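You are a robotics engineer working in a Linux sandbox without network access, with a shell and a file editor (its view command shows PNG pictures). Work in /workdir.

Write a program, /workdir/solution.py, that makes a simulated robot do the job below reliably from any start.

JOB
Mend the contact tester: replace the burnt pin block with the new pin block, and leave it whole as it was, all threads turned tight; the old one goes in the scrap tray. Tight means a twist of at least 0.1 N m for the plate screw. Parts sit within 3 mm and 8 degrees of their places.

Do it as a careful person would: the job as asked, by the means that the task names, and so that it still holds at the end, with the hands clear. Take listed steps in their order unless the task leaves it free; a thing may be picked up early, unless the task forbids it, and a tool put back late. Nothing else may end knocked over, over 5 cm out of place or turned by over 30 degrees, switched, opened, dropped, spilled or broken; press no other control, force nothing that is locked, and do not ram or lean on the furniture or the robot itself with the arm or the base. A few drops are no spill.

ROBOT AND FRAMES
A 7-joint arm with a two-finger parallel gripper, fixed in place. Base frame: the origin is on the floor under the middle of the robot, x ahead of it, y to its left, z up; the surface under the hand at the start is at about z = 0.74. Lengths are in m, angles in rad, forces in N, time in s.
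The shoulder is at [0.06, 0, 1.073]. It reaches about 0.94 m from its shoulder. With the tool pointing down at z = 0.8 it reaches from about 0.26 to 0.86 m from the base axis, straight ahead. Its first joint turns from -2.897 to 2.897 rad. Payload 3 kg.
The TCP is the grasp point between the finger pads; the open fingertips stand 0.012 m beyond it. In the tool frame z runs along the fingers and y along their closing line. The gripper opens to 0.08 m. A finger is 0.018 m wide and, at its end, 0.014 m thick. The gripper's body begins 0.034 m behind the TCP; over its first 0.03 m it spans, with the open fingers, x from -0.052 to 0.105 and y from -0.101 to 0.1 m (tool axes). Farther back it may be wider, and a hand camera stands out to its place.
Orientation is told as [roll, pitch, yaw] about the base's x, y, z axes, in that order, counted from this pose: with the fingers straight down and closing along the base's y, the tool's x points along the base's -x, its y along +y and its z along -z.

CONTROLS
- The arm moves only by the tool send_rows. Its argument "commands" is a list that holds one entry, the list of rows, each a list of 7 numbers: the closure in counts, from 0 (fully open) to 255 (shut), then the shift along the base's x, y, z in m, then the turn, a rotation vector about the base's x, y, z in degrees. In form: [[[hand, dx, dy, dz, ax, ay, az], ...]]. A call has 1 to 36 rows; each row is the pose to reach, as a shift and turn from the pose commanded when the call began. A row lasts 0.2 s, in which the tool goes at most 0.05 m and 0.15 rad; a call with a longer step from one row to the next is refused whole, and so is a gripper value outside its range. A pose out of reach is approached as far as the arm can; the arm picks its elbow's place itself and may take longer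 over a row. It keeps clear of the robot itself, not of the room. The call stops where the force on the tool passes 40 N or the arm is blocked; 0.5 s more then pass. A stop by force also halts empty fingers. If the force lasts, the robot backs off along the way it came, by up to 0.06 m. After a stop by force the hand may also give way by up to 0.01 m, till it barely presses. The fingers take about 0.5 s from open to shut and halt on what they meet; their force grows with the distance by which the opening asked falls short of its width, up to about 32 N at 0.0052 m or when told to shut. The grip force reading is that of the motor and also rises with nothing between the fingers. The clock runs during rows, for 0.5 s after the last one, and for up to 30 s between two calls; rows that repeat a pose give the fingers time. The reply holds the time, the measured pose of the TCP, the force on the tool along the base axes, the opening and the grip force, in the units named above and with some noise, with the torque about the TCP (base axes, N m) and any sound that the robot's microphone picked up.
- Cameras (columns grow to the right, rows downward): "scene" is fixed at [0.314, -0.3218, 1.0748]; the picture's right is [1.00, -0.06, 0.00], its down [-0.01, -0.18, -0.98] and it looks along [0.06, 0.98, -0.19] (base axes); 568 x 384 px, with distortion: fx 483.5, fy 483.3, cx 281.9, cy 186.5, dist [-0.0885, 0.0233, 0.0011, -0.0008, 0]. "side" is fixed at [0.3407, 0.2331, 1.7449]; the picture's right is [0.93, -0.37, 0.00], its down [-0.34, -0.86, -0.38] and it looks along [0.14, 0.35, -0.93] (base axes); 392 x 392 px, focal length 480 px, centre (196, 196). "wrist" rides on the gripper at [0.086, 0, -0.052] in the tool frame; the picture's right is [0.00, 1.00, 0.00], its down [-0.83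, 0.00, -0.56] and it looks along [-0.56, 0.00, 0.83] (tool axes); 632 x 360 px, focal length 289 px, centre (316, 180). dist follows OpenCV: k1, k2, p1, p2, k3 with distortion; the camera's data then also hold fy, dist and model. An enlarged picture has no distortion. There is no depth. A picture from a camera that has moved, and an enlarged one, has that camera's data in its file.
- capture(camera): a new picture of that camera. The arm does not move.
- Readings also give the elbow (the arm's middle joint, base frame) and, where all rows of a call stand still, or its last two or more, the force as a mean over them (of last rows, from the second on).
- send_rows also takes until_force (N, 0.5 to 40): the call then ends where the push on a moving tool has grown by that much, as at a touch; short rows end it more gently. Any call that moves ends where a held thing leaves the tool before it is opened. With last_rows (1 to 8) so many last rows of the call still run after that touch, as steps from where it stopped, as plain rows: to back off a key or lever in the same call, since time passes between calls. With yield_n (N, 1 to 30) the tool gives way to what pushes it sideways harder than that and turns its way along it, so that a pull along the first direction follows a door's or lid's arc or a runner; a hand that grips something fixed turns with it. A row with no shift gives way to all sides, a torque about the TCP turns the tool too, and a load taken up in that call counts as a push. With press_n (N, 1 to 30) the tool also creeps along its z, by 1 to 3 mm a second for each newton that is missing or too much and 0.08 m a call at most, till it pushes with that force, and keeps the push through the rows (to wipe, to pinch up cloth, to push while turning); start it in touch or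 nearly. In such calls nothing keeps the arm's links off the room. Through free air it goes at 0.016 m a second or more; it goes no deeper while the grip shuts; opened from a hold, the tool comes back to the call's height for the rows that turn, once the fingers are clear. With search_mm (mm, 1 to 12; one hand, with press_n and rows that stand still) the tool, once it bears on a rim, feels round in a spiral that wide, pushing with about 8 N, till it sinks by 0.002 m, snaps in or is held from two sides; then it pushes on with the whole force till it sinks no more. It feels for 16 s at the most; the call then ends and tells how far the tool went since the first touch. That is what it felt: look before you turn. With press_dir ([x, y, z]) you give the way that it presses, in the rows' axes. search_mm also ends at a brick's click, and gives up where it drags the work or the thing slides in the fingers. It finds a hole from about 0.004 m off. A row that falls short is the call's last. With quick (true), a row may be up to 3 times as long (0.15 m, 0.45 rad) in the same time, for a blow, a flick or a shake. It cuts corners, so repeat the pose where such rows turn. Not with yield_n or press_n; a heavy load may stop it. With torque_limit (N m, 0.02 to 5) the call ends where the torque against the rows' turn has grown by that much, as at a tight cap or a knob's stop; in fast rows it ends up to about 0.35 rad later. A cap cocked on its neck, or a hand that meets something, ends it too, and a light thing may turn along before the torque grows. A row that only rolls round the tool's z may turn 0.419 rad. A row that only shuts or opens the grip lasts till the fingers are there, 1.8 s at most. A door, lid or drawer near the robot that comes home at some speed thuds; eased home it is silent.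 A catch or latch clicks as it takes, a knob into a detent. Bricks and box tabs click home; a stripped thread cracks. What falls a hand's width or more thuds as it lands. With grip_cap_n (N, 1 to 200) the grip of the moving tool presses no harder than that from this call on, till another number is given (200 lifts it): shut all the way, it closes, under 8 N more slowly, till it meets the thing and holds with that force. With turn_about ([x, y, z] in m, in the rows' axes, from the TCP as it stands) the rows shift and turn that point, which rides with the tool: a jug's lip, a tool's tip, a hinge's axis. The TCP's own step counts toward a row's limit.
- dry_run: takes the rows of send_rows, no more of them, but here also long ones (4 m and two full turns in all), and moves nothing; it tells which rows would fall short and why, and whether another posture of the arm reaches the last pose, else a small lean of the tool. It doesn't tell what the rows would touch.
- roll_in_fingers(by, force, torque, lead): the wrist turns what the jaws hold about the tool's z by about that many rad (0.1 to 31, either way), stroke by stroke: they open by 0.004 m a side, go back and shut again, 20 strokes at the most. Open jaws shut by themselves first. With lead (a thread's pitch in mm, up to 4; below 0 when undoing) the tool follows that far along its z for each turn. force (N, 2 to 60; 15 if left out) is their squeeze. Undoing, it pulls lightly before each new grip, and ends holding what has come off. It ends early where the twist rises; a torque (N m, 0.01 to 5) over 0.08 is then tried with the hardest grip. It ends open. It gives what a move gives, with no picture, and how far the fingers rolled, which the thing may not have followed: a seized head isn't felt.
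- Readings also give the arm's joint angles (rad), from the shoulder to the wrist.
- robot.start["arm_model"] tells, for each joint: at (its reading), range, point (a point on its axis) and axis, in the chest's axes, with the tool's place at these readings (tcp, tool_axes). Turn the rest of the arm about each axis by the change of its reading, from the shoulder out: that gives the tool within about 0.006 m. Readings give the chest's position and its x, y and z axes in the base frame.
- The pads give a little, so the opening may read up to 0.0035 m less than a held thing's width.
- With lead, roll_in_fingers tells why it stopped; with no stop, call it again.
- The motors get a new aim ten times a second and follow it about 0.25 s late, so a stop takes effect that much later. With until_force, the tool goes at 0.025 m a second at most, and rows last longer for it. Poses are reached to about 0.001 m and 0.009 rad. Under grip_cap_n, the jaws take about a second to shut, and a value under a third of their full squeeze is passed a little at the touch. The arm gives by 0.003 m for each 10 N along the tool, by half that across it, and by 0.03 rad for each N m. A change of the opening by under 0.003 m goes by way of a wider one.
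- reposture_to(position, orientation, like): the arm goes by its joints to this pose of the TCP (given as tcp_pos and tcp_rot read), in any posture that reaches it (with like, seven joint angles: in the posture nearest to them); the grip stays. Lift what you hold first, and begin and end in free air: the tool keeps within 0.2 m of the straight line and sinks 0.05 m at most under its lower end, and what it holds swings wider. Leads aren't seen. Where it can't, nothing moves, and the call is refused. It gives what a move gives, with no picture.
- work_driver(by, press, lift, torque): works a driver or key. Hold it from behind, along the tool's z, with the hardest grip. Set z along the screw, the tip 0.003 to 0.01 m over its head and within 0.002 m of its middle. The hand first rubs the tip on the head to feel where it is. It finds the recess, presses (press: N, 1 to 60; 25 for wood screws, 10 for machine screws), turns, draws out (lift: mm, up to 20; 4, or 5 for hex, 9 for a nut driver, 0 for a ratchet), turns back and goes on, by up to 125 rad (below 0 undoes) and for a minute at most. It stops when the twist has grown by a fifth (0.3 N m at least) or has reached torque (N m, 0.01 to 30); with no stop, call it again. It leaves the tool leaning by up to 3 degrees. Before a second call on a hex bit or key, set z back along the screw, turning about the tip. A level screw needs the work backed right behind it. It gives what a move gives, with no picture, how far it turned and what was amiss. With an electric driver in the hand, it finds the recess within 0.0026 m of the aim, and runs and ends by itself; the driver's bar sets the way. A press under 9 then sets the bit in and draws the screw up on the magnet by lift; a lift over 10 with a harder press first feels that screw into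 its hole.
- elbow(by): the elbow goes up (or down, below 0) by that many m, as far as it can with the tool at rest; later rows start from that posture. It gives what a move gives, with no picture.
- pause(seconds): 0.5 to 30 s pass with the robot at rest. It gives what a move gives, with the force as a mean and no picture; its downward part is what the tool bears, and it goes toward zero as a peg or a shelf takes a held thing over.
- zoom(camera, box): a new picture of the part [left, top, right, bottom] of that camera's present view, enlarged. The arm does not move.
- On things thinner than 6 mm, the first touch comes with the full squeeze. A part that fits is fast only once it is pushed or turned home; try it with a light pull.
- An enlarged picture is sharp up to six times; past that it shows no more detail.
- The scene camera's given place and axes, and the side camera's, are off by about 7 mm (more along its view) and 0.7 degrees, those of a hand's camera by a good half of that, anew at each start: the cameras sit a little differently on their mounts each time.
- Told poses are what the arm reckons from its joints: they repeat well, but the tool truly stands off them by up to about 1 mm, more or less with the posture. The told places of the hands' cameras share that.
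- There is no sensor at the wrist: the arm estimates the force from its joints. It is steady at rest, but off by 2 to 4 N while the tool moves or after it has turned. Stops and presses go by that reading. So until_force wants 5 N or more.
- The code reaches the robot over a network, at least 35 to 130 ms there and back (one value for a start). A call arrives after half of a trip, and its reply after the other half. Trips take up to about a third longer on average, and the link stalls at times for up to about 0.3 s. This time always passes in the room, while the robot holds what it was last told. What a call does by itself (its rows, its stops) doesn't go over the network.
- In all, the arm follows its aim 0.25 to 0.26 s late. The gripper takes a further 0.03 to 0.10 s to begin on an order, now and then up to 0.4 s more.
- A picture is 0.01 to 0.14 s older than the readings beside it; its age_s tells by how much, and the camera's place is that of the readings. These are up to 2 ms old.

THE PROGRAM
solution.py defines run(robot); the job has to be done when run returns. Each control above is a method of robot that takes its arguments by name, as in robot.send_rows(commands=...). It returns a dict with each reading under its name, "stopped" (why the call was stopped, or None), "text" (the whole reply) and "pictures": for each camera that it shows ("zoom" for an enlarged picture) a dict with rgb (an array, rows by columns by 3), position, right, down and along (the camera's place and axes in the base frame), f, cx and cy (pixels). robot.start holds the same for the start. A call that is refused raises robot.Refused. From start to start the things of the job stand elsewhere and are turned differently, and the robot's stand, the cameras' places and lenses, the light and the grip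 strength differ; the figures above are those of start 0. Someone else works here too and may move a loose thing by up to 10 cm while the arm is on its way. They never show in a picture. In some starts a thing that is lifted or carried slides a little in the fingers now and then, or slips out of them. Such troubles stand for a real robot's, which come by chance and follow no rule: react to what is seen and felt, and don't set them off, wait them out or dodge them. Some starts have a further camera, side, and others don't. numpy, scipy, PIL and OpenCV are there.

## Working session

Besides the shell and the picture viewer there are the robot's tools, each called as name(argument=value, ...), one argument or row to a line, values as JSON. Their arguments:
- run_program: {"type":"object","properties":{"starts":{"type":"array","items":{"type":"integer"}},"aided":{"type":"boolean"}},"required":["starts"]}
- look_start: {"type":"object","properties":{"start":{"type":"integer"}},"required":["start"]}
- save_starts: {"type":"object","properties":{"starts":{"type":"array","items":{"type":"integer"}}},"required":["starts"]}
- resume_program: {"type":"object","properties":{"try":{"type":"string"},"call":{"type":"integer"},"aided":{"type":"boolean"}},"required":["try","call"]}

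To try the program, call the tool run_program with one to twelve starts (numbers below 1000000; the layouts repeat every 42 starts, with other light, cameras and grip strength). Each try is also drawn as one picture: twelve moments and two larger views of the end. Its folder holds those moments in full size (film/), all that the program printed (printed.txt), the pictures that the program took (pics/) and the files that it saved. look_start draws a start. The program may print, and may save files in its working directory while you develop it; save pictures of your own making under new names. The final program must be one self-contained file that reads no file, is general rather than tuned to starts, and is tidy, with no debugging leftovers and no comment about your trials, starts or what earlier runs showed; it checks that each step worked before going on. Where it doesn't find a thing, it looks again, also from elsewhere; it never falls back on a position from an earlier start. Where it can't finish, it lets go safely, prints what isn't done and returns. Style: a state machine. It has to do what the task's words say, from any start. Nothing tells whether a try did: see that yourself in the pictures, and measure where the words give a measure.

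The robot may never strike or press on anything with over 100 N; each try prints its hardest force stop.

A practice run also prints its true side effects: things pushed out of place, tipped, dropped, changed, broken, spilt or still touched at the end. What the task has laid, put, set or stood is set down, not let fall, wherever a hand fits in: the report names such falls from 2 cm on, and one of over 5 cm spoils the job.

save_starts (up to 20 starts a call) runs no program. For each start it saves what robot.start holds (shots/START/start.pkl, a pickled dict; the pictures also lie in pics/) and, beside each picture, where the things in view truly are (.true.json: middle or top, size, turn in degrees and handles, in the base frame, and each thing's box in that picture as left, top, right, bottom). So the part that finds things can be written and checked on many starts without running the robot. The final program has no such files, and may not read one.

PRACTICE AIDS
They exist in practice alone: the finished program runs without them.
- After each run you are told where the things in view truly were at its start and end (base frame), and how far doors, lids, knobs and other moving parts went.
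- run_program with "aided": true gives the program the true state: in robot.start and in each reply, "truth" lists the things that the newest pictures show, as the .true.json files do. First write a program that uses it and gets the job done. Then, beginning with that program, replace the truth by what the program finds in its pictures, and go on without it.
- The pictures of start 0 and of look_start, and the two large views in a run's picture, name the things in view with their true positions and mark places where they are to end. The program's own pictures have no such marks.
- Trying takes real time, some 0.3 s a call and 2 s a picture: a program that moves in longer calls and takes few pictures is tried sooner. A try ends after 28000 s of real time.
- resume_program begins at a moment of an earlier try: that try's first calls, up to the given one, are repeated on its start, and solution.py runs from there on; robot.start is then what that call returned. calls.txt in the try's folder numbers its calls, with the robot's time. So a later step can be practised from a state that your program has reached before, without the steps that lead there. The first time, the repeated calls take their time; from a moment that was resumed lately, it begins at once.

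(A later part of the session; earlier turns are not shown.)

```bash
cd /workdir && cat src/30_view.py src/40_things.py
```

```text
# ---------------------------------------------------------------- pictures

# Each colour is a range of log(red / green) and of log(green / blue), counted from the table's.
COLOURS = {
    "blue": (-3.0, -0.35, -3.0, -0.5),
    "red": (0.42, 4.0, -0.7, 0.5),
    "green": (-4.0, -0.4, 0.0, 3.0),
    "gold": (0.04, 0.42, 0.3, 4.0),
    "brown": (0.1, 0.42, 0.08, 0.8),
}
DIRECTIONS = 12


def chroma(rgb):
    return -np.diff(np.log(rgb + 6), axis=-1)


def direction_of(normals):
    return np.rint(np.arctan2(normals[..., 1], normals[..., 0]) * DIRECTIONS / np.pi).astype(int) % DIRECTIONS


class View:
    """One picture of the wrist camera, with the poses at which it was taken."""

    def __init__(self, picture, mount, tint, opening):
        self.rgb = cv2.GaussianBlur(np.asarray(picture["rgb"], np.float32), (0, 0), 0.8)
        self.size = np.array(self.rgb.shape[1::-1])
        self.focal = picture["f"]
        self.centre = np.array([picture["cx"], picture["cy"]]) - 0.5
        axes = np.column_stack([picture[name] for name in ("right", "down", "along")])
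        self.told = shift(*picture["position"]) @ turn(*rotvec(axes))
        self.pose = self.told @ mount
        self.tint = tint
        self.tool = self.told @ inv(CAMERA)
        self.fingers = fingers(round(opening / MM))

    def project(self, points):
        local = apply(inv(self.pose), points)
        return self.centre + self.focal * local[..., :2] / np.maximum(local[..., 2:], 1e-3)

    def cast(self, pixels, height):
        """Where the pixels' lines of sight pass a height."""
        slope = (np.asarray(pixels, float) - self.centre) / self.focal
        ray = slope @ self.pose[:3, :2].T + self.pose[:3, 2]
        return place_of(self.pose) + ray * (height - self.pose[2, 3]) / np.minimum(ray[..., 2:], -0.01)

    def shows(self, pixels, border=3):
        return ((pixels >= border) & (pixels <= self.size - 1 - border)).all(-1)

    def index(self, pixels):
        whole = np.clip(np.rint(pixels), 0, self.size - 1).astype(int)
        return whole[..., 1], whole[..., 0]

    def coloured(self, colour):
        tone = chroma(self.rgb) - self.tint
        return ((tone > COLOURS[colour][0::2]) & (tone < COLOURS[colour][1::2])).all(-1)

    def covered(self, bodies, grow):
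        """The pixels that the bodies, each a shape and its pose, take up."""
        mask = np.zeros(self.rgb.shape[:2], np.uint8)
        for shape, pose in bodies:
            for box in shape.hulls:
                corners = list(product(*(box.reshape(3, 2) + [-grow, grow])))
                pixels = np.clip(self.project(apply(pose, corners)), -1e4, 1e4)
                cv2.fillConvexPoly(mask, cv2.convexHull(np.rint(pixels).astype(np.int32)), 1)
        return mask > 0

    @cached_property
    def gradient(self):
        """The strength and the direction of the change of colour at each pixel."""
        gx, gy = (cv2.Sobel(self.rgb, -1, *order, scale=1 / 8) for order in ((1, 0), (0, 1)))
        xx, xy, yy = (cv2.GaussianBlur((a * b).sum(-1), (0, 0), 0.7)
                      for a, b in ((gx, gx), (gx, gy), (gy, gy)))
        return np.sqrt(np.hypot(xx - yy, 2 * xy)), np.arctan2(2 * xy, xx - yy) / 2

    @cached_property
    def grain(self):
        return max(0.5, float(np.percentile(self.gradient[0], 40)))

    @cached_property
    def crispness(self):
        """How far the gradient stands out from that round it; the edges of shadows hardly do."""
        return self.gradient[0] - cv2.GaussianBlur(self.gradient[0], (0, 0), 2)

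    @cached_property
    def edges(self):
        strength, angle = self.gradient
        gx, gy = ((strength * part(angle) * 20 / self.grain).astype(np.int16) for part in (np.cos, np.sin))
        return (cv2.Canny(gx, gy, 45, 75, L2gradient=True) > 0) & (self.crispness > 0.6 * self.grain)

    def distance_to(self, edges):
        """For each of several directions, how far each pixel is from an edge that runs that way."""
        maps = []
        for angle in np.arange(DIRECTIONS) * np.pi / DIRECTIONS:
            alike = edges & (np.abs(wrap(self.gradient[1] - angle, np.pi)) < 18 * DEG)
            maps.append(cv2.distanceTransform((~alike).astype(np.uint8), cv2.DIST_L2, 3))
        return np.array(maps)

    @cached_property
    def edge_distance(self):
        return self.distance_to(self.edges)

    def traced(self, bodies):
        """The pixels on the edges of the bodies, and on the fingers."""
        mask = self.covered([(self.fingers, self.tool)], MM).astype(np.uint8)
        for body in bodies:
            points, pixels, normals = self.outline(*body, [other for other in bodies if other is not body])
            strokes = normals[:, ::-1] * [-1, 1] * body[0].step * self.focal / norm(points - place_of(self.pose))[:, None]
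            cv2.polylines(mask, np.rint(np.stack([pixels - strokes, pixels + strokes], 1)).astype(np.int32), False, 1, 3)
        return mask > 0

    def outline(self, shape, pose, screens):
        """The edge points of a shape that this picture shows: places, pixels and normals."""
        eye = place_of(self.pose)
        points, tangents = shape.edges(apply(inv(pose), eye))
        points, tangents = apply(pose, points), tangents @ pose[:3, :3].T
        seen = np.flatnonzero(self.shows(self.project(points)))
        for screen, at, grow in [(shape, pose, -0.1 * MM), (self.fingers, self.tool, 0.3 * MM),
                                 *[(*body, -0.3 * MM) for body in screens]]:
            back = inv(at)
            seen = seen[~screen.hides(apply(back, eye), apply(back, points[seen]), grow)]
        pixels = self.project(points[seen])
        along = unit(self.project(points[seen] + tangents[seen] * 1e-4) - pixels)
        return points[seen], pixels, along[:, ::-1] * [-1, 1]

    def edge_offsets(self, pixels, normals, reach):
        """How far along each normal the likeliest edge lies, and whether there is one."""
        if not len(pixels):
            return np.zeros(0), np.zeros(0, bool)
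        steps = np.arange(-reach - 1, reach + 1.1, 0.5)
        across = pixels[:, None] + normals[:, None] * steps[:, None]
        sideways = normals[:, None, ::-1] * [1, -1]
        profile = sum(cv2.remap(self.rgb, (across + side * sideways).astype(np.float32), None,
                                cv2.INTER_CUBIC, borderMode=cv2.BORDER_REPLICATE)
                      for side in (-2.4, -1.2, 0, 1.2, 2.4)) / 5
        slope = norm(profile[:, 2:] - profile[:, :-2])
        before, peak, after, steps = slope[:, :-2], slope[:, 1:-1], slope[:, 2:], steps[2:-2]
        merit = np.sqrt(peak) * np.exp(-1.5 * (steps / reach) ** 2)
        merit *= (peak > before) & (peak >= after) & (peak > 1.8 * self.grain)
        best = np.arange(len(pixels)), merit.argmax(1)
        bend = np.minimum((before - 2 * peak + after)[best], -1e-6)
        return steps[best[1]] + 0.25 * (before - after)[best] / bend, merit[best] > 0

    def support(self, shape, pose, screens):
        """The share of a shape's edges that the picture bears out; all directions count alike."""
        _, pixels, normals = self.outline(shape, pose, screens)
        offsets, found = self.edge_offsets(pixels, normals, 3)
        at = self.index(pixels + normals * offsets[:, None])
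        askew = np.abs(wrap(self.gradient[1][at] - np.arctan2(normals[:, 1], normals[:, 0]), np.pi))
        found &= (np.abs(offsets) < 1.3) & (askew < 25 * DEG) & (self.crispness[at] > 0.3 * self.grain)
        facing = len(shape.edges(apply(inv(pose), place_of(self.pose)))[0])
        borne, whole = (np.linalg.det(some.T @ some) for some in (normals[found], normals))
        return np.sqrt(max(borne, 0) / (whole + 1)) * min(1, 3 * len(pixels) / facing)

    def search(self, shape, poses, offsets, step, screens):
        """Tries each pose at each offset. Gives each at its best offset, the best first."""
        ranked = []
        for pose in poses:
            points, _, normals = self.outline(shape, pose, screens)
            if len(points) < 8:
                continue
            some = slice(None, None, len(points) // 150 * 2 + 1)
            pixels = self.project(points[some] + offsets[:, None])
            distance = self.edge_distance[(direction_of(normals[some]), *self.index(pixels))]
            leeway = 2 + step * self.focal / norm(points.mean(0) - place_of(self.pose))
            score = (np.clip(1 - distance / leeway, 0, 1) * self.shows(pixels)).mean(1)
            ranked.append((score.max(), shift(*offsets[score.argmax()]) @ pose))
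        return [pose for _, pose in sorted(ranked, key=lambda entry: -entry[0])]


def blobs(mask, least):
    """The connected patches of a mask as lists of pixels, the largest first."""
    _, labels, stats, _ = cv2.connectedComponentsWithStats(mask.astype(np.uint8))
    areas = stats[:, cv2.CC_STAT_AREA]
    return [np.argwhere(labels == label)[:, ::-1] for label in np.argsort(-areas)
            if label and areas[label] >= least]


def slack(x=0.0, y=0.0, z=0.0, roll=0.0, pitch=0.0, yaw=0.0):
    """How far a fit may well move a pose, in mm and degrees."""
    return np.array([x * MM, y * MM, z * MM, roll * DEG, pitch * DEG, yaw * DEG])


def fit(views, shape, pose, freedom, screens=(), pivot=None, reaches=(6, 4, 3, 2), mount=slack()):
    """Moves a pose till the shape's edges lie on those in the pictures.

    It moves along and about the pivot's axes. With slack for the mount, the views move too.
    """
    pivot = shift(*place_of(pose)) if pivot is None else pivot
    local, cameras = inv(pivot) @ pose, [view.pose for view in views]
    scale, change = np.concatenate([freedom, mount]), np.zeros(12)
    frame = pivot
    for reach in reaches:
        slopes, misses = [], []
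        for view in views:
            points, pixels, normals = view.outline(shape, frame @ local, screens)
            offsets, found = view.edge_offsets(pixels, normals, reach)
            seen = apply(inv(view.pose), points)
            pull = np.column_stack([normals, -(normals * seen[:, :2]).sum(1) / seen[:, 2]])
            pull *= view.focal / seen[:, 2:]
            push = pull @ (inv(frame) @ view.pose)[:3, :3].T
            slopes.append(np.hstack([push, np.cross(apply(inv(frame), points), push),
                                     -pull, -np.cross(seen, pull)])[found] * scale)
            misses.append(offsets[found])
        slopes, misses, step = np.vstack(slopes), np.concatenate(misses), np.zeros(12)
        for width in np.geomspace(reach, reach / 3, 8):
            weight = (1 + ((misses - slopes @ step) / width) ** 2) ** -2 * (2 / reach) ** 2
            step = np.linalg.solve(slopes.T @ (slopes * weight[:, None]) + np.eye(12),
                                   slopes.T @ (weight * misses) - change)
        change += step
        frame = pivot @ nudge(change[:6] * freedom)
        for view, camera in zip(views, cameras):
            view.pose = camera @ nudge(change[6:] * mount)
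    return frame @ local


class Eye:
    """Takes pictures with the wrist camera, whose seat on the hand is off by the mount."""

    PIXEL = 0.25 * MM

    def __init__(self, robot, arm):
        self.robot, self.arm = robot, arm
        self.mount, self.tint = np.eye(4), np.array([0.03, 0.16])
        self.sample = robot.start["pictures"]["wrist"]

    def develop(self, picture):
        view = View(picture, self.mount, self.tint, self.arm.opening)
        self.arm.reckon(view.tool)
        return view

    def wide(self):
        return self.develop(self.robot.capture(camera="wrist")["pictures"]["wrist"])

    def coloured_places(self, colour, height):
        """Where the fixed camera sees a colour, if what shows it lies at this height."""
        view = View(self.robot.capture(camera="scene")["pictures"]["scene"], np.eye(4), self.tint, WIDEST)
        return view.cast(np.argwhere(view.coloured(colour))[:, ::-1], height)

    def close(self, points):
        """An enlarged picture that takes in the points."""
        lens = View(self.sample, self.mount, self.tint, self.arm.opening)
        lens.pose = self.arm.pose @ CAMERA @ self.mount
        pixels = np.clip(lens.project(points), 0, lens.size)
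        finest = self.PIXEL * lens.focal / norm(points.mean(0) - place_of(lens.pose))
        size = lens.size * np.clip(max(*np.ptp(pixels, axis=0) / lens.size, finest), 0.2, 1)
        corner = np.clip((pixels.max(0) + pixels.min(0) - size) / 2, 0, lens.size - size)
        box = np.rint([*corner, *(corner + size)]).astype(int).tolist()
        return self.develop(self.robot.zoom(camera="wrist", box=box)["pictures"]["zoom"])


# ---------------------------------------------------------------- the things, in mm

POST_X, POCKET_X = 72, 23.5
POCKET_Z, KEEPER_Z, SPACER_Z, NEST_Z, POST_TOP, SCREW_Z = 40, 56, 64, 78, 82, 88
SHANK, SCREW_HEAD, SCREW_TRAVEL = 16, 4, 6
TRAY_FLOOR, RACK_FLOOR, RACK_TOP = 4, 6, 70
BAR_Z, BAR_IN, BAR_OUT = 102.5, 21, 31


def both_sides(x0, x1, y0, y1, z0, z1):
    return [(x0, x1, y0, y1, z0, z1), (x0, x1, -y1, -y0, z0, z1)]


def nest_boxes(z):
    return [(-86, 86, -29, 29, z, z + 10), (-59.2, -55.1, -16.1, 16.1, z + 10, z + 19),
            *both_sides(16.1, 38.3, 24.6, 28.7, z + 10, z + 19),
            *both_sides(-50.1, -27.8, 24.6, 28.7, z + 10, z + 19),
            *both_sides(53.3, 59.4, 13, 24.1, z + 10, z + 25)]


def walls(half_x, half_y, thick, z0, z1, x=0):
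    return [(x - half_x, x - half_x + thick, -half_y, half_y, z0, z1),
            (x + half_x - thick, x + half_x, -half_y, half_y, z0, z1),
            (x - half_x, x + half_x, -half_y, thick - half_y, z0, z1),
            (x - half_x, x + half_x, half_y - thick, half_y, z0, z1)]


def rim(half_x, half_y, corner, z, facing):
    sides = [(corner - half_x, -half_y, half_x - corner, -half_y),
             (half_x, corner - half_y, half_x, half_y - corner)]
    return [(*np.multiply(side, sign), z, facing) for side in sides for sign in (1, -1)]


CASE = (-100, 100, -55, 55, 0, POCKET_Z, 2, 2)
WHOLE_TESTER = Shape([CASE, (-86, 86, -20, 20, KEEPER_Z, SPACER_Z), *nest_boxes(NEST_Z)],
                     rings=[(POCKET_X, 0, 7, SCREW_Z, 1)], step=3)
BASE = Shape([CASE], rods=[(x, 0, *size) for x in (POST_X, -POST_X)
                           for size in [(9, POCKET_Z, KEEPER_Z), (6, KEEPER_Z, POST_TOP - 0.5)]],
             bulk=[*walls(16.5, 22.5, 3.9, POCKET_Z, POCKET_Z + 6, POCKET_X), (-118, 118, -10, 10, 0, 7)])
NEST = Shape(nest_boxes(0), rings=[(POCKET_X, 0, 7, 10, 1)],
             bulk=[(x - 5, x + 5, -5, 5, 10, 20) for x in (POST_X, -POST_X)])
KEEPER = Shape([(-86, 86, -20, 20, 0, 8)],
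               rings=[(x, 0, radius, z, facing) for z, facing in [(8, 1), (0, -1)]
                      for x, radius in [(POST_X, 6.5), (-POST_X, 6.5), (POCKET_X, 7)]])
SPACER = Shape(rods=[(0, 0, 10.35, 0.3, 14)], rings=[(0, 0, 7.2, 14, 1), (0, 0, 7.2, 0.3, -1)], step=1.5)
BLOCK = Shape([(-12, 12, -18, 18, 0, 16, 1, 1)], bulk=[(-3, 3, -4.5, 4.5, 16, 36)], step=1.5)
PINS = Shape([(-2, 2, -3.3, 3.3, 17, 35.5)], step=1.5)
HEAD = Shape(rods=[(0, 0, 5.5, 0, 2.6)], step=1)
SCREW = Shape(rods=[(0, 0, 2.8, 1, SHANK), (0, 0, 5.5, SHANK, SHANK + 3)], step=0.8)
TRAY = Shape(lines=[*rim(45, 37.5, 12, 24, 1), *rim(44, 36.5, 12, 1, -1)],
             bulk=[*walls(45, 37.5, 4, 0, 25), (-45, 45, -37, 37, 0, TRAY_FLOOR)])
STAND = Shape([(-36, 36, -18, 18, 0, 8, 1, 1)], rods=[(x, 0, 4.85, 8, 18) for x in (18, -18)])
LEAFLET = Shape([(-210, 210, 0, 297, -2, 0)], step=6,
                lines=[(-200, 130, 200, 130, 0, 1), *[(x, 8, x, 250, 0, 1) for x in (-101, 0, 101)]])
DRIVER = Shape([(-20.6, 20.6, -20.5, 20.5, 112.2, 219.9, 4.5, 5)],
               rods=[(0, 0, 14.4, 94, 112), (0, 0, 3.25, 10, 84)], bulk=[(-1, 1, -1, 1, 0, 10)])
RACK_BLOCK = (-52.5, 137.5, -35, 35, 0, RACK_TOP)
RACK = Shape([RACK_BLOCK], rings=[(0, 0, 5.3, RACK_TOP, 1)], bulk=[(66, 106, -20, 20, RACK_TOP, 198)], step=4)
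FULL_RACK = Shape([RACK_BLOCK, (-20.6, 20.6, -20.5, 20.5, 118, 226, 4.5, 5)], step=4)


def holds_across(width, yaws, tip_height, tilts, alongs=(0,), cost=0.0):
    """Ways to hold a thing from above, each as (cost, hand pose in the thing's frame, width).

    The fingertips end tip_height over the thing's foot, a distance along from its middle.
    """
    for yaw, tilt, along in product(np.multiply(yaws, DEG), np.multiply(tilts, DEG), alongs):
        height = tip_height + 12 * np.cos(tilt) + 9 * abs(np.sin(tilt))
        place = np.array([along * np.cos(yaw % np.pi), along * np.sin(yaw % np.pi), height]) * MM
        yield cost + 3 * abs(tilt) + 0.1 * abs(along), hand_pose(place, yaw, tilt), width * MM


TILTS = (0, *np.outer((8, 15, 25, 35, 45, 55, 65, 75, 90, 105, 120, 135), (1, -1)).flat)


def plate_holds(width, thickness, middle):
    """Ways to hold a plate by its two long sides or, if it stands on one of them, by the other."""
    alongs = (middle, 25, -25, 45, -45, 62, -62)
    yield from holds_across(width, (0, 180), 0.15 * thickness, TILTS[:5], alongs)
    yield from holds_across(width, (0, 180), thickness - 5, TILTS[:7], alongs, 0.5)
    for side, depth in product((1, -1), (10, 6)):
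        edge = shift(0, -side * width / 2 * MM, thickness / 2 * MM) @ turn(x=-side * np.pi / 2)
        for cost, hold, gap in holds_across(thickness, (0, 180), width - depth, TILTS[:5], alongs, 3 - 0.2 * depth):
            yield cost, edge @ hold, gap


NEST_HOLDS, KEEPER_HOLDS = list(plate_holds(58, 10, -6)), list(plate_holds(40, 8, -4))
SPACER_HOLDS = [*holds_across(20, range(0, 360, 45), 1.5, TILTS, (0, 3.5, -3.5, 6, -6)),
                 *holds_across(20, range(0, 360, 45), 5, TILTS[:5], cost=0.5),
                 *[(3.0, shift(z=7 * MM) @ turn(z=roll * DEG) @ turn(x=side * np.pi / 2) @ shift(z=-5 * MM), 14 * MM)
                   for roll, side in product(range(0, 360, 15), (1, -1))]]
CORNER_TO_CORNER = [base + side * angle for base, side, angle in product((0, 180), (1, -1), (26, 34, 42))]
BLOCK_HOLDS = [hold for tip_height, cost in [(2, 0.0), (8.3, 0.1)] for hold in
                [*holds_across(24, (90, 270), tip_height, TILTS, (0, 6, -6, 11, -11), cost),
                 *holds_across(36, (0, 180), tip_height, TILTS, (0, 6, -6), cost + 0.3),
                 *holds_across(42.5, CORNER_TO_CORNER, tip_height, TILTS[:7], cost=cost + 4.0)]]
BLOCK_HOLDS += holds_across(24, (90, 270), 10, range(-30, 31, 3), (12, -12), 2.0)
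SCREW_HOLDS = [(0.01 * tilt + 0.3 * back - 0.1 * x,
                 hand_pose((0, 0, (SHANK + 1.5) * MM), -side * np.pi / 2, side * tilt * DEG)
                 @ shift(-side * x * MM, 0, -(7.7 + back) * MM), 11 * MM)
                for side, tilt, x, back in product((1, -1), (0, 45, 55, 65, 79), (0, 6.5), (0, 1.5))]
SCREW_HOLDS += [(3 + 0.1 * abs(x), shift(z=10 * MM) @ turn(x=-79 * DEG) @ hand_pose((x * MM, 0, 9 * MM), yaw), 20 * MM)
                 for yaw, x in product((0, np.pi), (0, 5, -5))]
DRIVER_HOLDS = [(0.03 * tilt, hand_pose((0, 0, 199 * MM), yaw * DEG, tilt * DEG), 42 * MM)
                 for yaw in range(0, 360, 90) for tilt in (*range(0, 44, 4), 48, 56, 64)]


UPRIGHT, ON_SIDE, ON_END = np.eye(4), turn(y=90 * DEG), turn(x=90 * DEG)
ROCKING = (turn(x=25 * DEG), turn(y=25 * DEG))
TOPPLING = tuple(turn(x=angle * DEG) for angle in (58, -58, 70, -70))
LIKELY, FAIR, SURE = 0.3, 0.44, 0.52


class Thing:
    """Something on the table; its pose is None while it is not known.

    It looks the same after a turn by its period. It can lie on the table in each of its rests, and
    comes to the first of them by itself if it is let go of in one of its leans.
    Its colour is centred on its core, and its mark is a detail that tells its top from its foot.
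    It counts as seen where a picture bears out the sure share of its edges.
    """

    def __init__(self, name, shape, colour=None, period=360, holds=(), rests=(UPRIGHT,), leans=(),
                 core=None, mark=None, sure=SURE):
        self.name, self.shape, self.colour, self.mark, self.sure = name, shape, colour, mark, sure
        self.period = period * DEG
        self.holds = holds
        self.rests = [self.resting(rest) for rest in rests]
        self.leans = [self.resting(lean) for lean in leans]
        self.core = shape.hulls[0].reshape(3, 2).mean(1) if core is None else np.array(core) * MM
        self.pose = None
        self.last_place = None

    def resting(self, turned):
        return raised(turned, -self.lowest(turned))

    def lowest(self, pose):
        return apply(pose, self.shape.skin(self.shape.radius / 8))[:, 2].min()

    def reversals(self, pose):
        """The poses in which the thing's body takes up the same room, turned over or end for end."""
        return [pose @ shift(*self.core) @ turn(*axis) @ shift(*-self.core) for axis in np.pi * np.eye(3)]

    def lose(self):
        if self.pose is not None:
            self.pose, self.last_place = None, self.middle()

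    def middle(self):
        return apply(self.pose, self.core)

    def box(self, margin, pose=None):
        corners = self.shape.corners + margin * np.sign(self.shape.corners - self.shape.middle)
        return apply(self.pose if pose is None else pose, corners)
```

```bash
cd /workdir && cat src/50_scene.py src/60_pilot.py
```

```text
# ---------------------------------------------------------------- the scene

ON_TABLE = slack(4, 4, yaw=5)
Fit = namedtuple("Fit", "support pose")
NO_FIT = Fit(0.0, None)


def best_of(fits):
    return max([NO_FIT, *fits], key=lambda entry: entry.support)


class Scene:
    """Where the things are, as the pictures tell it."""

    def __init__(self):
        self.base = Thing("tester", BASE)
        self.nest = Thing("nest plate", NEST, "blue", 360, NEST_HOLDS, (UPRIGHT, ON_END, inv(ON_END)), TOPPLING)
        self.keeper = Thing("keeper plate", KEEPER, None, 360, KEEPER_HOLDS, (UPRIGHT, ON_END), TOPPLING)
        self.spacers = [Thing(f"{which} spacer", SPACER, "gold", 1, SPACER_HOLDS, (UPRIGHT, ON_END), ROCKING)
                        for which in ("first", "second")]
        self.burnt, self.fresh = (Thing(f"{which} pin block", BLOCK, None, 180, BLOCK_HOLDS,
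                                        (UPRIGHT, ON_SIDE, ON_END), ROCKING, mark=PINS)
                                  for which in ("burnt", "new"))
        self.screw = Thing("fallen screw", SCREW, None, 1, SCREW_HOLDS, [turn(x=79 * DEG)], ROCKING,
                           core=(0, 0, 10), sure=LIKELY)
        self.tray = Thing("scrap tray", TRAY, "red", 180, core=(0, 0, 12))
        self.driver = Thing("electric driver", DRIVER, "red", 90, DRIVER_HOLDS, (ON_SIDE, UPRIGHT))
        self.rack = Thing("driver rack", RACK, "brown")
        self.stand = Thing("screw stand", STAND, period=180)
        self.leaflet = Thing("leaflet", LEAFLET, rests=[turn(x=60.5 * DEG)], core=(0, 30, 0))
        self.things = [self.base, self.nest, self.keeper, *self.spacers, self.burnt, self.fresh, self.screw,
                       self.tray, self.driver, self.rack, self.stand, self.leaflet]
        self.seats = {part: shift(x * MM, 0, z * MM) for part, x, z in [
            (self.nest, 0, NEST_Z), (self.keeper, 0, KEEPER_Z),
            (self.spacers[0], POST_X, SPACER_Z), (self.spacers[1], -POST_X, SPACER_Z),
            (self.burnt, POCKET_X, POCKET_Z), (self.fresh, POCKET_X, POCKET_Z)]}
        # Where on the bench the parts are best laid, so that none is carried over another.
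        self.berths = {self.nest: (-0.27, 0), self.keeper: (-0.17, 0),
                       self.spacers[0]: (-0.17, -0.17), self.spacers[1]: (-0.17, 0.17)}

    def set_tester(self, pose):
        self.base.pose = pose
        for part in (self.nest, self.keeper, *self.spacers, self.burnt):
            part.pose = pose @ self.seats[part]

    @property
    def bench(self):
        """A frame at the tester's foot, with x leading away from the robot."""
        outward = bearing_of(place_of(self.base.pose))
        return flat(*place_of(self.base.pose), outward + wrap(yaw_of(self.base.pose) + 90 * DEG - outward, np.pi))

    def bodies(self, *but):
        return [(thing.shape, thing.pose) for thing in self.things if thing.pose is not None and thing not in but]

    def room(self, points, *but):
        """How far each point is from the table or the nearest thing, up to 0.05 m."""
        room = np.minimum(points[:, 2] - TABLE, 0.05)
        low, high = points.min(0) - 0.05, points.max(0) + 0.05
        for shape, pose in self.bodies(*but):
            corners = apply(pose, shape.corners)
            if (corners.min(0) < high).all() and (corners.max(0) > low).all():
                local = apply(inv(pose), points)
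                near = np.flatnonzero(((local > shape.low - 0.05) & (local < shape.high + 0.05)).all(1))
                if len(near):
                    room[near] = np.minimum(room[near], shape.distance(local[near]))
        return room

    def clutter(self, view, *but):
        """The pixels near edges that no known thing accounts for."""
        known = view.covered([*self.bodies(*but), (view.fingers, view.tool)], 4 * MM)
        stray = view.edges & (view.gradient[0] > 2.5 + 3 * view.grain) & ~known
        rows, columns = np.nonzero(stray)
        places = apply(inv(self.bench), view.cast(np.column_stack([columns, rows]), TABLE))
        stray[rows, columns] = (np.abs(places[:, :2]) < [0.36, 0.5]).all(1)
        return cv2.dilate(stray.astype(np.uint8), np.ones((7, 7), np.uint8)) > 0

    def best_fit(self, view, thing, poses, offsets, step, freedom, pivot=None):
        """The best fit among some poses, each tried at offsets that lie a step apart."""
        screens, fits = self.bodies(thing), []
        for pose in view.search(thing.shape, poses, offsets, step, screens)[:4]:
            reach = 3 + step * view.focal / norm(apply(pose, thing.core) - place_of(view.pose))
            pose = fit([view], thing.shape, pose, freedom, screens, pivot, np.geomspace(reach, 2, 4))
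            fits.append(Fit(view.support(thing.shape, pose, screens), pose))
        return best_of(fits)

    def find(self, view, thing, freedom=ON_TABLE):
        """Looks for a thing all over a picture. Gives the likely fits, the best first."""
        if thing.colour:
            mask = view.coloured(thing.colour) & ~view.covered(self.lookalikes(thing), 3 * MM)
            mask = cv2.morphologyEx(mask.astype(np.uint8), cv2.MORPH_CLOSE, np.ones((7, 7), np.uint8))
        else:
            mask = self.clutter(view, thing)
        patches = sorted(blobs(mask, 40), key=lambda patch: -(view.crispness[view.index(patch)] ** 2).sum())
        fits = []
        for patch, rest in product(patches[:5], thing.rests):
            core = apply(rest, thing.core)
            radius = norm((apply(rest, thing.shape.corners) - core)[:, :2]).max()
            places = view.cast(patch, TABLE + core[2])
            middle, half = (places.max(0) + places.min(0)) / 2, np.ptp(places, axis=0)[:2] / 2
            if not 0.2 * radius < norm(half) < 0.1 + 2 * radius:
                continue
            step = np.clip(radius / 12, 2 * MM, 10 * MM)
            yaws = np.arange(0, thing.period if tilt_of(rest) < DEG else 2 * np.pi, 7.5 * DEG)
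            poses = [flat(*middle, yaw) @ shift(*-core) @ rest for yaw in yaws]
            offsets = grid(*(0.5 * radius + np.maximum(half - 0.7 * radius, 0)), step)
            fits.append(self.best_fit(view, thing, poses, offsets, step, freedom))
        fits = [entry for entry in fits if entry.support > LIKELY and not self.overlaps(thing, entry.pose)]
        return sorted(fits, key=lambda entry: -entry.support)

    def find_twice(self, views, thing, guise=None):
        """A thing's pose in the last picture if one of the others bears it out too, else None."""
        fits = [Fit(min(support, max(self.refind(view, thing, pose).support for view in views[:-1])), pose)
                for support, pose in self.find(views[-1], guise or thing)]
        return best_of(found for found in fits if found.support > FAIR).pose

    def gaps(self, thing, pose):
        """How far from the other things each point of a thing would be."""
        points = apply(pose, thing.shape.skin(8 * MM))
        return np.min([np.ones(len(points)), *(shape.distance(apply(inv(at), points))
                                               for shape, at in self.bodies(thing))], axis=0)

    def overlaps(self, thing, pose):
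        return (self.gaps(thing, pose) < -3 * MM).mean() > 0.1

    def is_possible(self, thing, pose):
        return thing.lowest(pose) > TABLE - 12 * MM and not self.overlaps(thing, pose)

    def lookalikes(self, thing):
        """The known things that may show the same colour as this one."""
        return [(other.shape, other.pose) for other in self.things if other is not thing and other.pose is not None
                and (other.colour == thing.colour or other in (self.leaflet, self.rack) and thing.colour != "red")]

    def refind(self, view, thing, pose, span=9 * MM):
        """Looks for a thing near a pose, at the same height and lean."""
        round_ = thing.period <= DEG and tilt_of(pose) < 10 * DEG
        poses = [swung(pose, apply(pose, thing.core), yaw) for yaw in spread(0 if round_ else 9 * DEG, 3 * DEG)]
        return self.best_fit(view, thing, poses, grid(span, span, 1.5 * MM), 1.5 * MM,
                             slack(4, 4) if round_ else ON_TABLE)

    def screw_seat(self, side):
        return self.base.pose @ shift(side * POST_X * MM, 0, SCREW_Z * MM)

    def screw_offset(self, view, side, offsets, freedom):
        """How far a screw's head is from its seat on the nest plate; None if it is at none of the offsets.

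        The offsets and the freedom count ahead of the camera, to its left and up.
        """
        seat, nest = self.screw_seat(side), self.base.pose @ self.seats[self.nest]
        seen = fit([view], NEST, nest, slack(0.5, 0.5, 0.5, yaw=0.3), pivot=seat, reaches=(8, 5, 3, 2))
        seat = flat(*place_of(seen @ inv(nest) @ seat), hand_yaw(view.tool))
        found = self.best_fit(view, Thing("screw head", HEAD), [seat], offsets @ seat[:3, :3].T, 0.25 * MM,
                              freedom, seat)
        return place_of(found.pose) - place_of(seat) if found.support > LIKELY else None

    def joint_fit(self, views, thing, pose, reaches=(8, 6, 4, 3, 2)):
        """Fits a thing to several pictures at once, free to move every way."""
        screens = self.bodies(thing)
        pose = fit(views, thing.shape, pose, slack(3, 3, 3, 6, 6, 6), screens, shift(*apply(pose, thing.core)), reaches)
        return Fit(np.mean(sorted(view.support(thing.shape, pose, screens) for view in views)[-2:]), pose)

    def right_way_round(self, views, thing, pose):
        """Of the poses that look much alike, the fit that the details bear out; upright if in doubt."""
        def merit(found):
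            screens = [*self.bodies(thing), (thing.shape, found.pose)]
            detail = np.mean([view.support(thing.mark, found.pose, screens) for view in views]) if thing.mark else 0
            return found.support + detail + self.is_possible(thing, found.pose) + 0.08 * found.pose[2, 2]

        found = self.joint_fit(views, thing, pose, (16, 12, 8, 6, 4, 3, 2))
        return max([found, *(self.joint_fit(views, thing, other) for other in thing.reversals(found.pose))], key=merit)


class Hunt:
    """Looks for a fallen thing in any pose, by breeding guesses that match several pictures."""

    def __init__(self, scene, views, thing):
        self.scene, self.views, self.thing = scene, views, thing
        self.random = np.random.default_rng(0)
        self.rims = self.random.permutation(thing.shape.rims)[:110]
        self.inside = thing.core + self.random.uniform(-0.35, 0.35, (12, 3)) * np.diff(thing.shape.hulls[0])[::2]
        self.distances = [view.distance_to(view.edges & ~view.traced(scene.bodies(thing))) for view in views]
        self.tones = [view.coloured(thing.colour) & ~view.covered(scene.lookalikes(thing), 0)
                      for view in views] if thing.colour else None

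    def score(self, turns, places, leeway):
        point, tangent, one, two, radius = np.split(self.rims, [3, 6, 9, 12], axis=1)
        matrices, total = turns.as_matrix(), 0.0
        backs = matrices.transpose(0, 2, 1)
        points = (point + radius * unit(one + two) - self.thing.core) @ backs + places[:, None]
        ahead = points + MM * tangent @ backs
        for number, view in enumerate(self.views):
            sight = place_of(view.pose) - places
            local = (sight[:, None] @ matrices)[:, 0]
            pixels = view.project(points)
            along = view.project(ahead) - pixels
            faces = (local @ one.T > 0).astype(int) + (local @ two.T > 0)
            weight = (faces == 1) + 0.5 * (faces == 2) * (radius[:, 0] < 1.5 * MM)
            distance = self.distances[number][(direction_of(along[..., ::-1] * [-1, 1]), *view.index(pixels))]
            near = np.clip(1 - distance / (1.5 + leeway * view.focal / norm(sight))[:, None], 0, 1)
            total += (near * weight * view.shows(pixels)).sum(1) / (weight.sum(1) + 1)
            if self.tones:
                inside = (self.inside - self.thing.core) @ backs + places[:, None]
                total += 0.3 * self.tones[number][view.index(view.project(inside))].mean(1)
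        return total

    def guesses(self, centre, span, count):
        """Poses about a centre in which the thing would lie on something."""
        thing, random = self.thing, self.random
        places = centre + random.uniform([-span, -span, -0.04], [span, span, 0.03 + thing.shape.radius], (count, 3))
        room = self.scene.room(places, thing)
        places = places[(room > 0) & (room < 0.7 * thing.shape.radius)]
        rests = np.array(thing.rests)[random.integers(len(thing.rests), size=len(places)), :3, :3]
        turned = Rotation.from_rotvec(random.uniform(-np.pi, np.pi, places.shape) * [0, 0, 1])
        leaning = Rotation.from_rotvec(random.laplace(0, 10 * DEG, places.shape))
        return leaning * turned * Rotation.from_matrix(rests), places

    def run(self, centre, span):
        size = self.thing.shape.radius
        leeways = np.geomspace(3 * MM + size / 6, MM, 10)
        turns, places = self.guesses(centre, span, 60000)
        scores = np.concatenate([self.score(turns[some], places[some], leeways[0])
                                 for some in np.array_split(np.arange(len(places)), 10)])
        for leeway, count in zip(leeways, np.geomspace(1000, 25, len(leeways)).astype(int)):
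            brood = 6000 // count
            parents = np.repeat(np.argsort(-scores)[:count], brood)
            steps = self.random.normal(0, leeway / 2, (len(parents), 6)) * self.random.uniform(0, 1, (len(parents), 1))
            steps[::brood] = 0
            turns, places = Rotation.from_rotvec(2 * steps[:, 3:] / size) * turns[parents], places[parents] + steps[:, :3]
            scores = self.score(turns, places, leeway)
            best = scores.reshape(-1, brood).argmax(1) + np.arange(0, len(parents), brood)
            turns, places, scores = turns[best], places[best], scores[best]
        poses = [shift(*places[best]) @ turn(*turns[best].as_rotvec()) @ shift(*-self.thing.core)
                 for best in np.argsort(-scores)[:10]]
        fits = [self.scene.joint_fit(self.views, self.thing, pose) for pose in poses]
        return best_of(found for found in fits if self.scene.is_possible(self.thing, found.pose))


# ---------------------------------------------------------------- keeping clear

HOVER = 0.06
# A manner in which the open fingers come round a thing: their play, the room round them in mm, its
# cost, how far aside they come down, so that in shutting they sweep the thing along the table,
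# and how far they stand askew to its sides, which gives a rough hold that will only do for parking.
Manner = namedtuple("Manner", "play room cost aside askew", defaults=(0, 0))
CENTRED = [Manner(14 * MM, 5, 0.0), Manner(8 * MM, 2.5, 0.6), Manner(5 * MM, 0.5, 1.8)]
SWEEPING = [Manner((8 + 2 * abs(aside)) * MM, 1.5, 1.5, aside * MM) for aside in (12, -12, 24, -24)]
ASKEW = [Manner(play * MM, 1, 4 + 0.2 * angle - 0.1 * play, askew=side * angle * DEG)
         for angle, side, play in product((8, 16, 23), (1, -1), (14, 8))]


class Grasp(namedtuple("Grasp", "cost hold width manner")):
    """A hold, which is the hand's pose in the thing's frame, and the manner of coming at it."""

    @property
    def opening(self):
        return self.width + self.manner.play

    @property
    def approach(self):
        tip = shift(0, -np.sign(self.manner.askew) * self.width / 2, 12 * MM)
        return self.hold @ shift(y=self.manner.aside) @ tip @ turn(x=self.manner.askew) @ inv(tip)


class Pilot:
    """Chooses hand poses and ways between them that are in reach and touch nothing."""

    MARGIN = 12 * MM

    def __init__(self, scene, arm):
        self.scene, self.arm = scene, arm

    def clearance(self, pose, opening, room, *but):
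        points, need = hand_spheres(round(opening / MM), room)
        return (self.scene.room(apply(pose, points), *but) - need).min()

    def leeway(self, pose, opening, *but):
        """The clearance of the hand together with what it holds."""
        held = self.arm.held
        least = self.clearance(pose, opening, 1, held)
        if held:
            least = min(least, self.scene.room(apply(pose @ self.arm.hold, held.shape.skin(6 * MM)), held, *but).min())
        return least

    def can_lower(self, pose, opening, room, *but):
        """Whether the hand can come straight down to a pose."""
        return (all(in_reach(raised(pose, height), 2 * MM) for height in (0, HOVER))
                and all(self.clearance(raised(pose, HOVER * share), opening, room, *but) > -0.5 * MM
                        for share in (0, 0.3, 0.6, 1)))

    def can_close(self, pose, width, thing):
        return self.clearance(pose, width + 2 * MM, 0, thing) > 0

    @staticmethod
    def strain(pose):
        """The cost of a hand pose: little for a turned wrist, more for a stretched arm, most for a wrist bent back."""
        bearing = bearing_of(place_of(pose))
        stretched = sum(not in_reach(pose, spare * MM) for spare in (8, 16))
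        bent_back = (turn(z=-bearing) @ pose)[0, 2] > 0.85
        return 0.12 * abs(hand_yaw(pose) - bearing - 15 * DEG) + 0.3 * stretched + 3 * bent_back

    def release_cost(self, thing, pose, width):
        for play, room, cost, *_ in CENTRED if self.can_close(pose, width, thing) else ():
            if self.can_lower(pose, width + play, room, thing):
                return cost / 2 + self.strain(pose), width + play
        return np.inf, None

    def choose_goal(self, thing, hold, width, goals):
        """The cost, the index and the opening to let go with, for the best of the goals."""
        best = np.inf, None, None
        for index, (cost, goal) in enumerate(goals):
            if cost + self.strain(goal @ hold) < best[0]:
                extra, opening = self.release_cost(thing, goal @ hold, width)
                if cost + extra < best[0]:
                    best = cost + extra, index, opening
        return best

    def options(self, thing, pose, rough):
        """For each hold from above, the grasps that lead to it. The cheapest come first."""
        slides = bool(thing.lowest(pose) < TABLE + 3 * MM)
        manners = sorted(CENTRED + SWEEPING * slides + ASKEW * rough, key=lambda manner: manner.cost)
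        holds = [(cost + self.strain(pose @ hold), hold, width) for cost, hold, width in thing.holds
                 if tilt_of(pose @ hold @ DOWN) < 50 * DEG]
        for cost, hold, width in sorted(holds, key=lambda entry: entry[0]):
            yield [Grasp(cost + manner.cost, hold, width, manner) for manner in manners
                   if width + manner.play < WIDEST + MM]

    def serves(self, thing, pose, grasp, *but):
        hand = pose @ grasp.approach
        return (self.can_lower(hand, grasp.opening, grasp.manner.room, *but)
                and self.can_close(hand, grasp.width, thing))

    def can_take(self, thing, pose, rough=False):
        """Whether the fingers could get at a thing that lay in this pose."""
        return any(self.serves(thing, pose, grasp, thing)
                   for grasps in self.options(thing, pose, rough) for grasp in grasps)

    def choose_grasp(self, thing, goals, rough=False):
        """The grasp that best serves one of the goals."""
        least, best, floor = np.inf, None, min(cost for cost, _ in goals)
        for grasps in self.options(thing, thing.pose, rough):
            grasp = next((grasp for grasp in grasps
                          if grasp.cost + floor < least and self.serves(thing, thing.pose, grasp)), None)
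            cost = grasp.cost + self.choose_goal(thing, grasp.hold, grasp.width, goals)[0] if grasp else np.inf
            if cost < least:
                least, best = cost, grasp
        if best is None:
            raise Awkward(thing)
        return best

    def passable(self, waypoints, opening):
        """Whether a route is clear; near its ends it may be as tight as they are."""
        ends = [(place_of(end), self.leeway(end, opening) - 1.5 * MM) for end in (waypoints[0], waypoints[-1])]
        poses = []
        for start, end in zip(waypoints, waypoints[1:]):
            count = steps_between(start, end, 12 * MM, 6 * DEG)
            poses += between(start, end, np.arange(1, count + 1) / count)
        return all(map(in_reach, poses[2:])) and all(
            self.leeway(pose, opening) > min(self.MARGIN, *(leeway + 0.1 * norm((place_of(pose) - place)[:2])
                                                            for place, leeway in ends))
            for pose in poses)

    def travel(self, goal, gap=None):
        """Goes to a pose by the shortest clear route; an empty hand arrives opened to the gap."""
        arm = self.arm
        if gap is not None:
            arm.gap = min(arm.gap, gap)
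        opening = arm.opening if arm.held else arm.gap
        if arm.miss(goal) > 2 * MM:
            route = next((route for route in self.routes(goal) if self.passable([arm.pose, *route], opening)), None)
            if route is None or self.leeway(goal, opening) < -0.5 * MM:
                raise Setback("there is no clear way for the hand")
            arm.follow(route, 0.1 if arm.held else 0.18)
        if gap is not None and gap > arm.gap:
            arm.grip(gap)

    def routes(self, goal):
        yield [goal]
        start = self.arm.pose
        for height, back in sorted(product((0, 0.025, 0.05, 0.09, 0.14, 0.2, 0.27), (0, 0.04, 0.1, 0.2)), key=sum):
            top = max(start[2, 3], goal[2, 3]) + height
            corners = [drawn_in(raised(end, top - end[2, 3]), back) for end in (start, goal)
                       if back or top > end[2, 3]]
            yield [*corners, goal]

    def vantage(self, pose, opening):
        """A pose to look from: the one given, drawn in and raised as far as it needs."""
        for back, height in sorted(product(np.arange(0, 0.2, 0.015), np.arange(0, 0.2, 0.03)), key=sum):
            moved = drawn_in(raised(pose, height), back)
            if in_reach(moved, 8 * MM) and self.leeway(moved, opening) > self.MARGIN:
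                return moved
        raise Setback("there is no place to look from")
```

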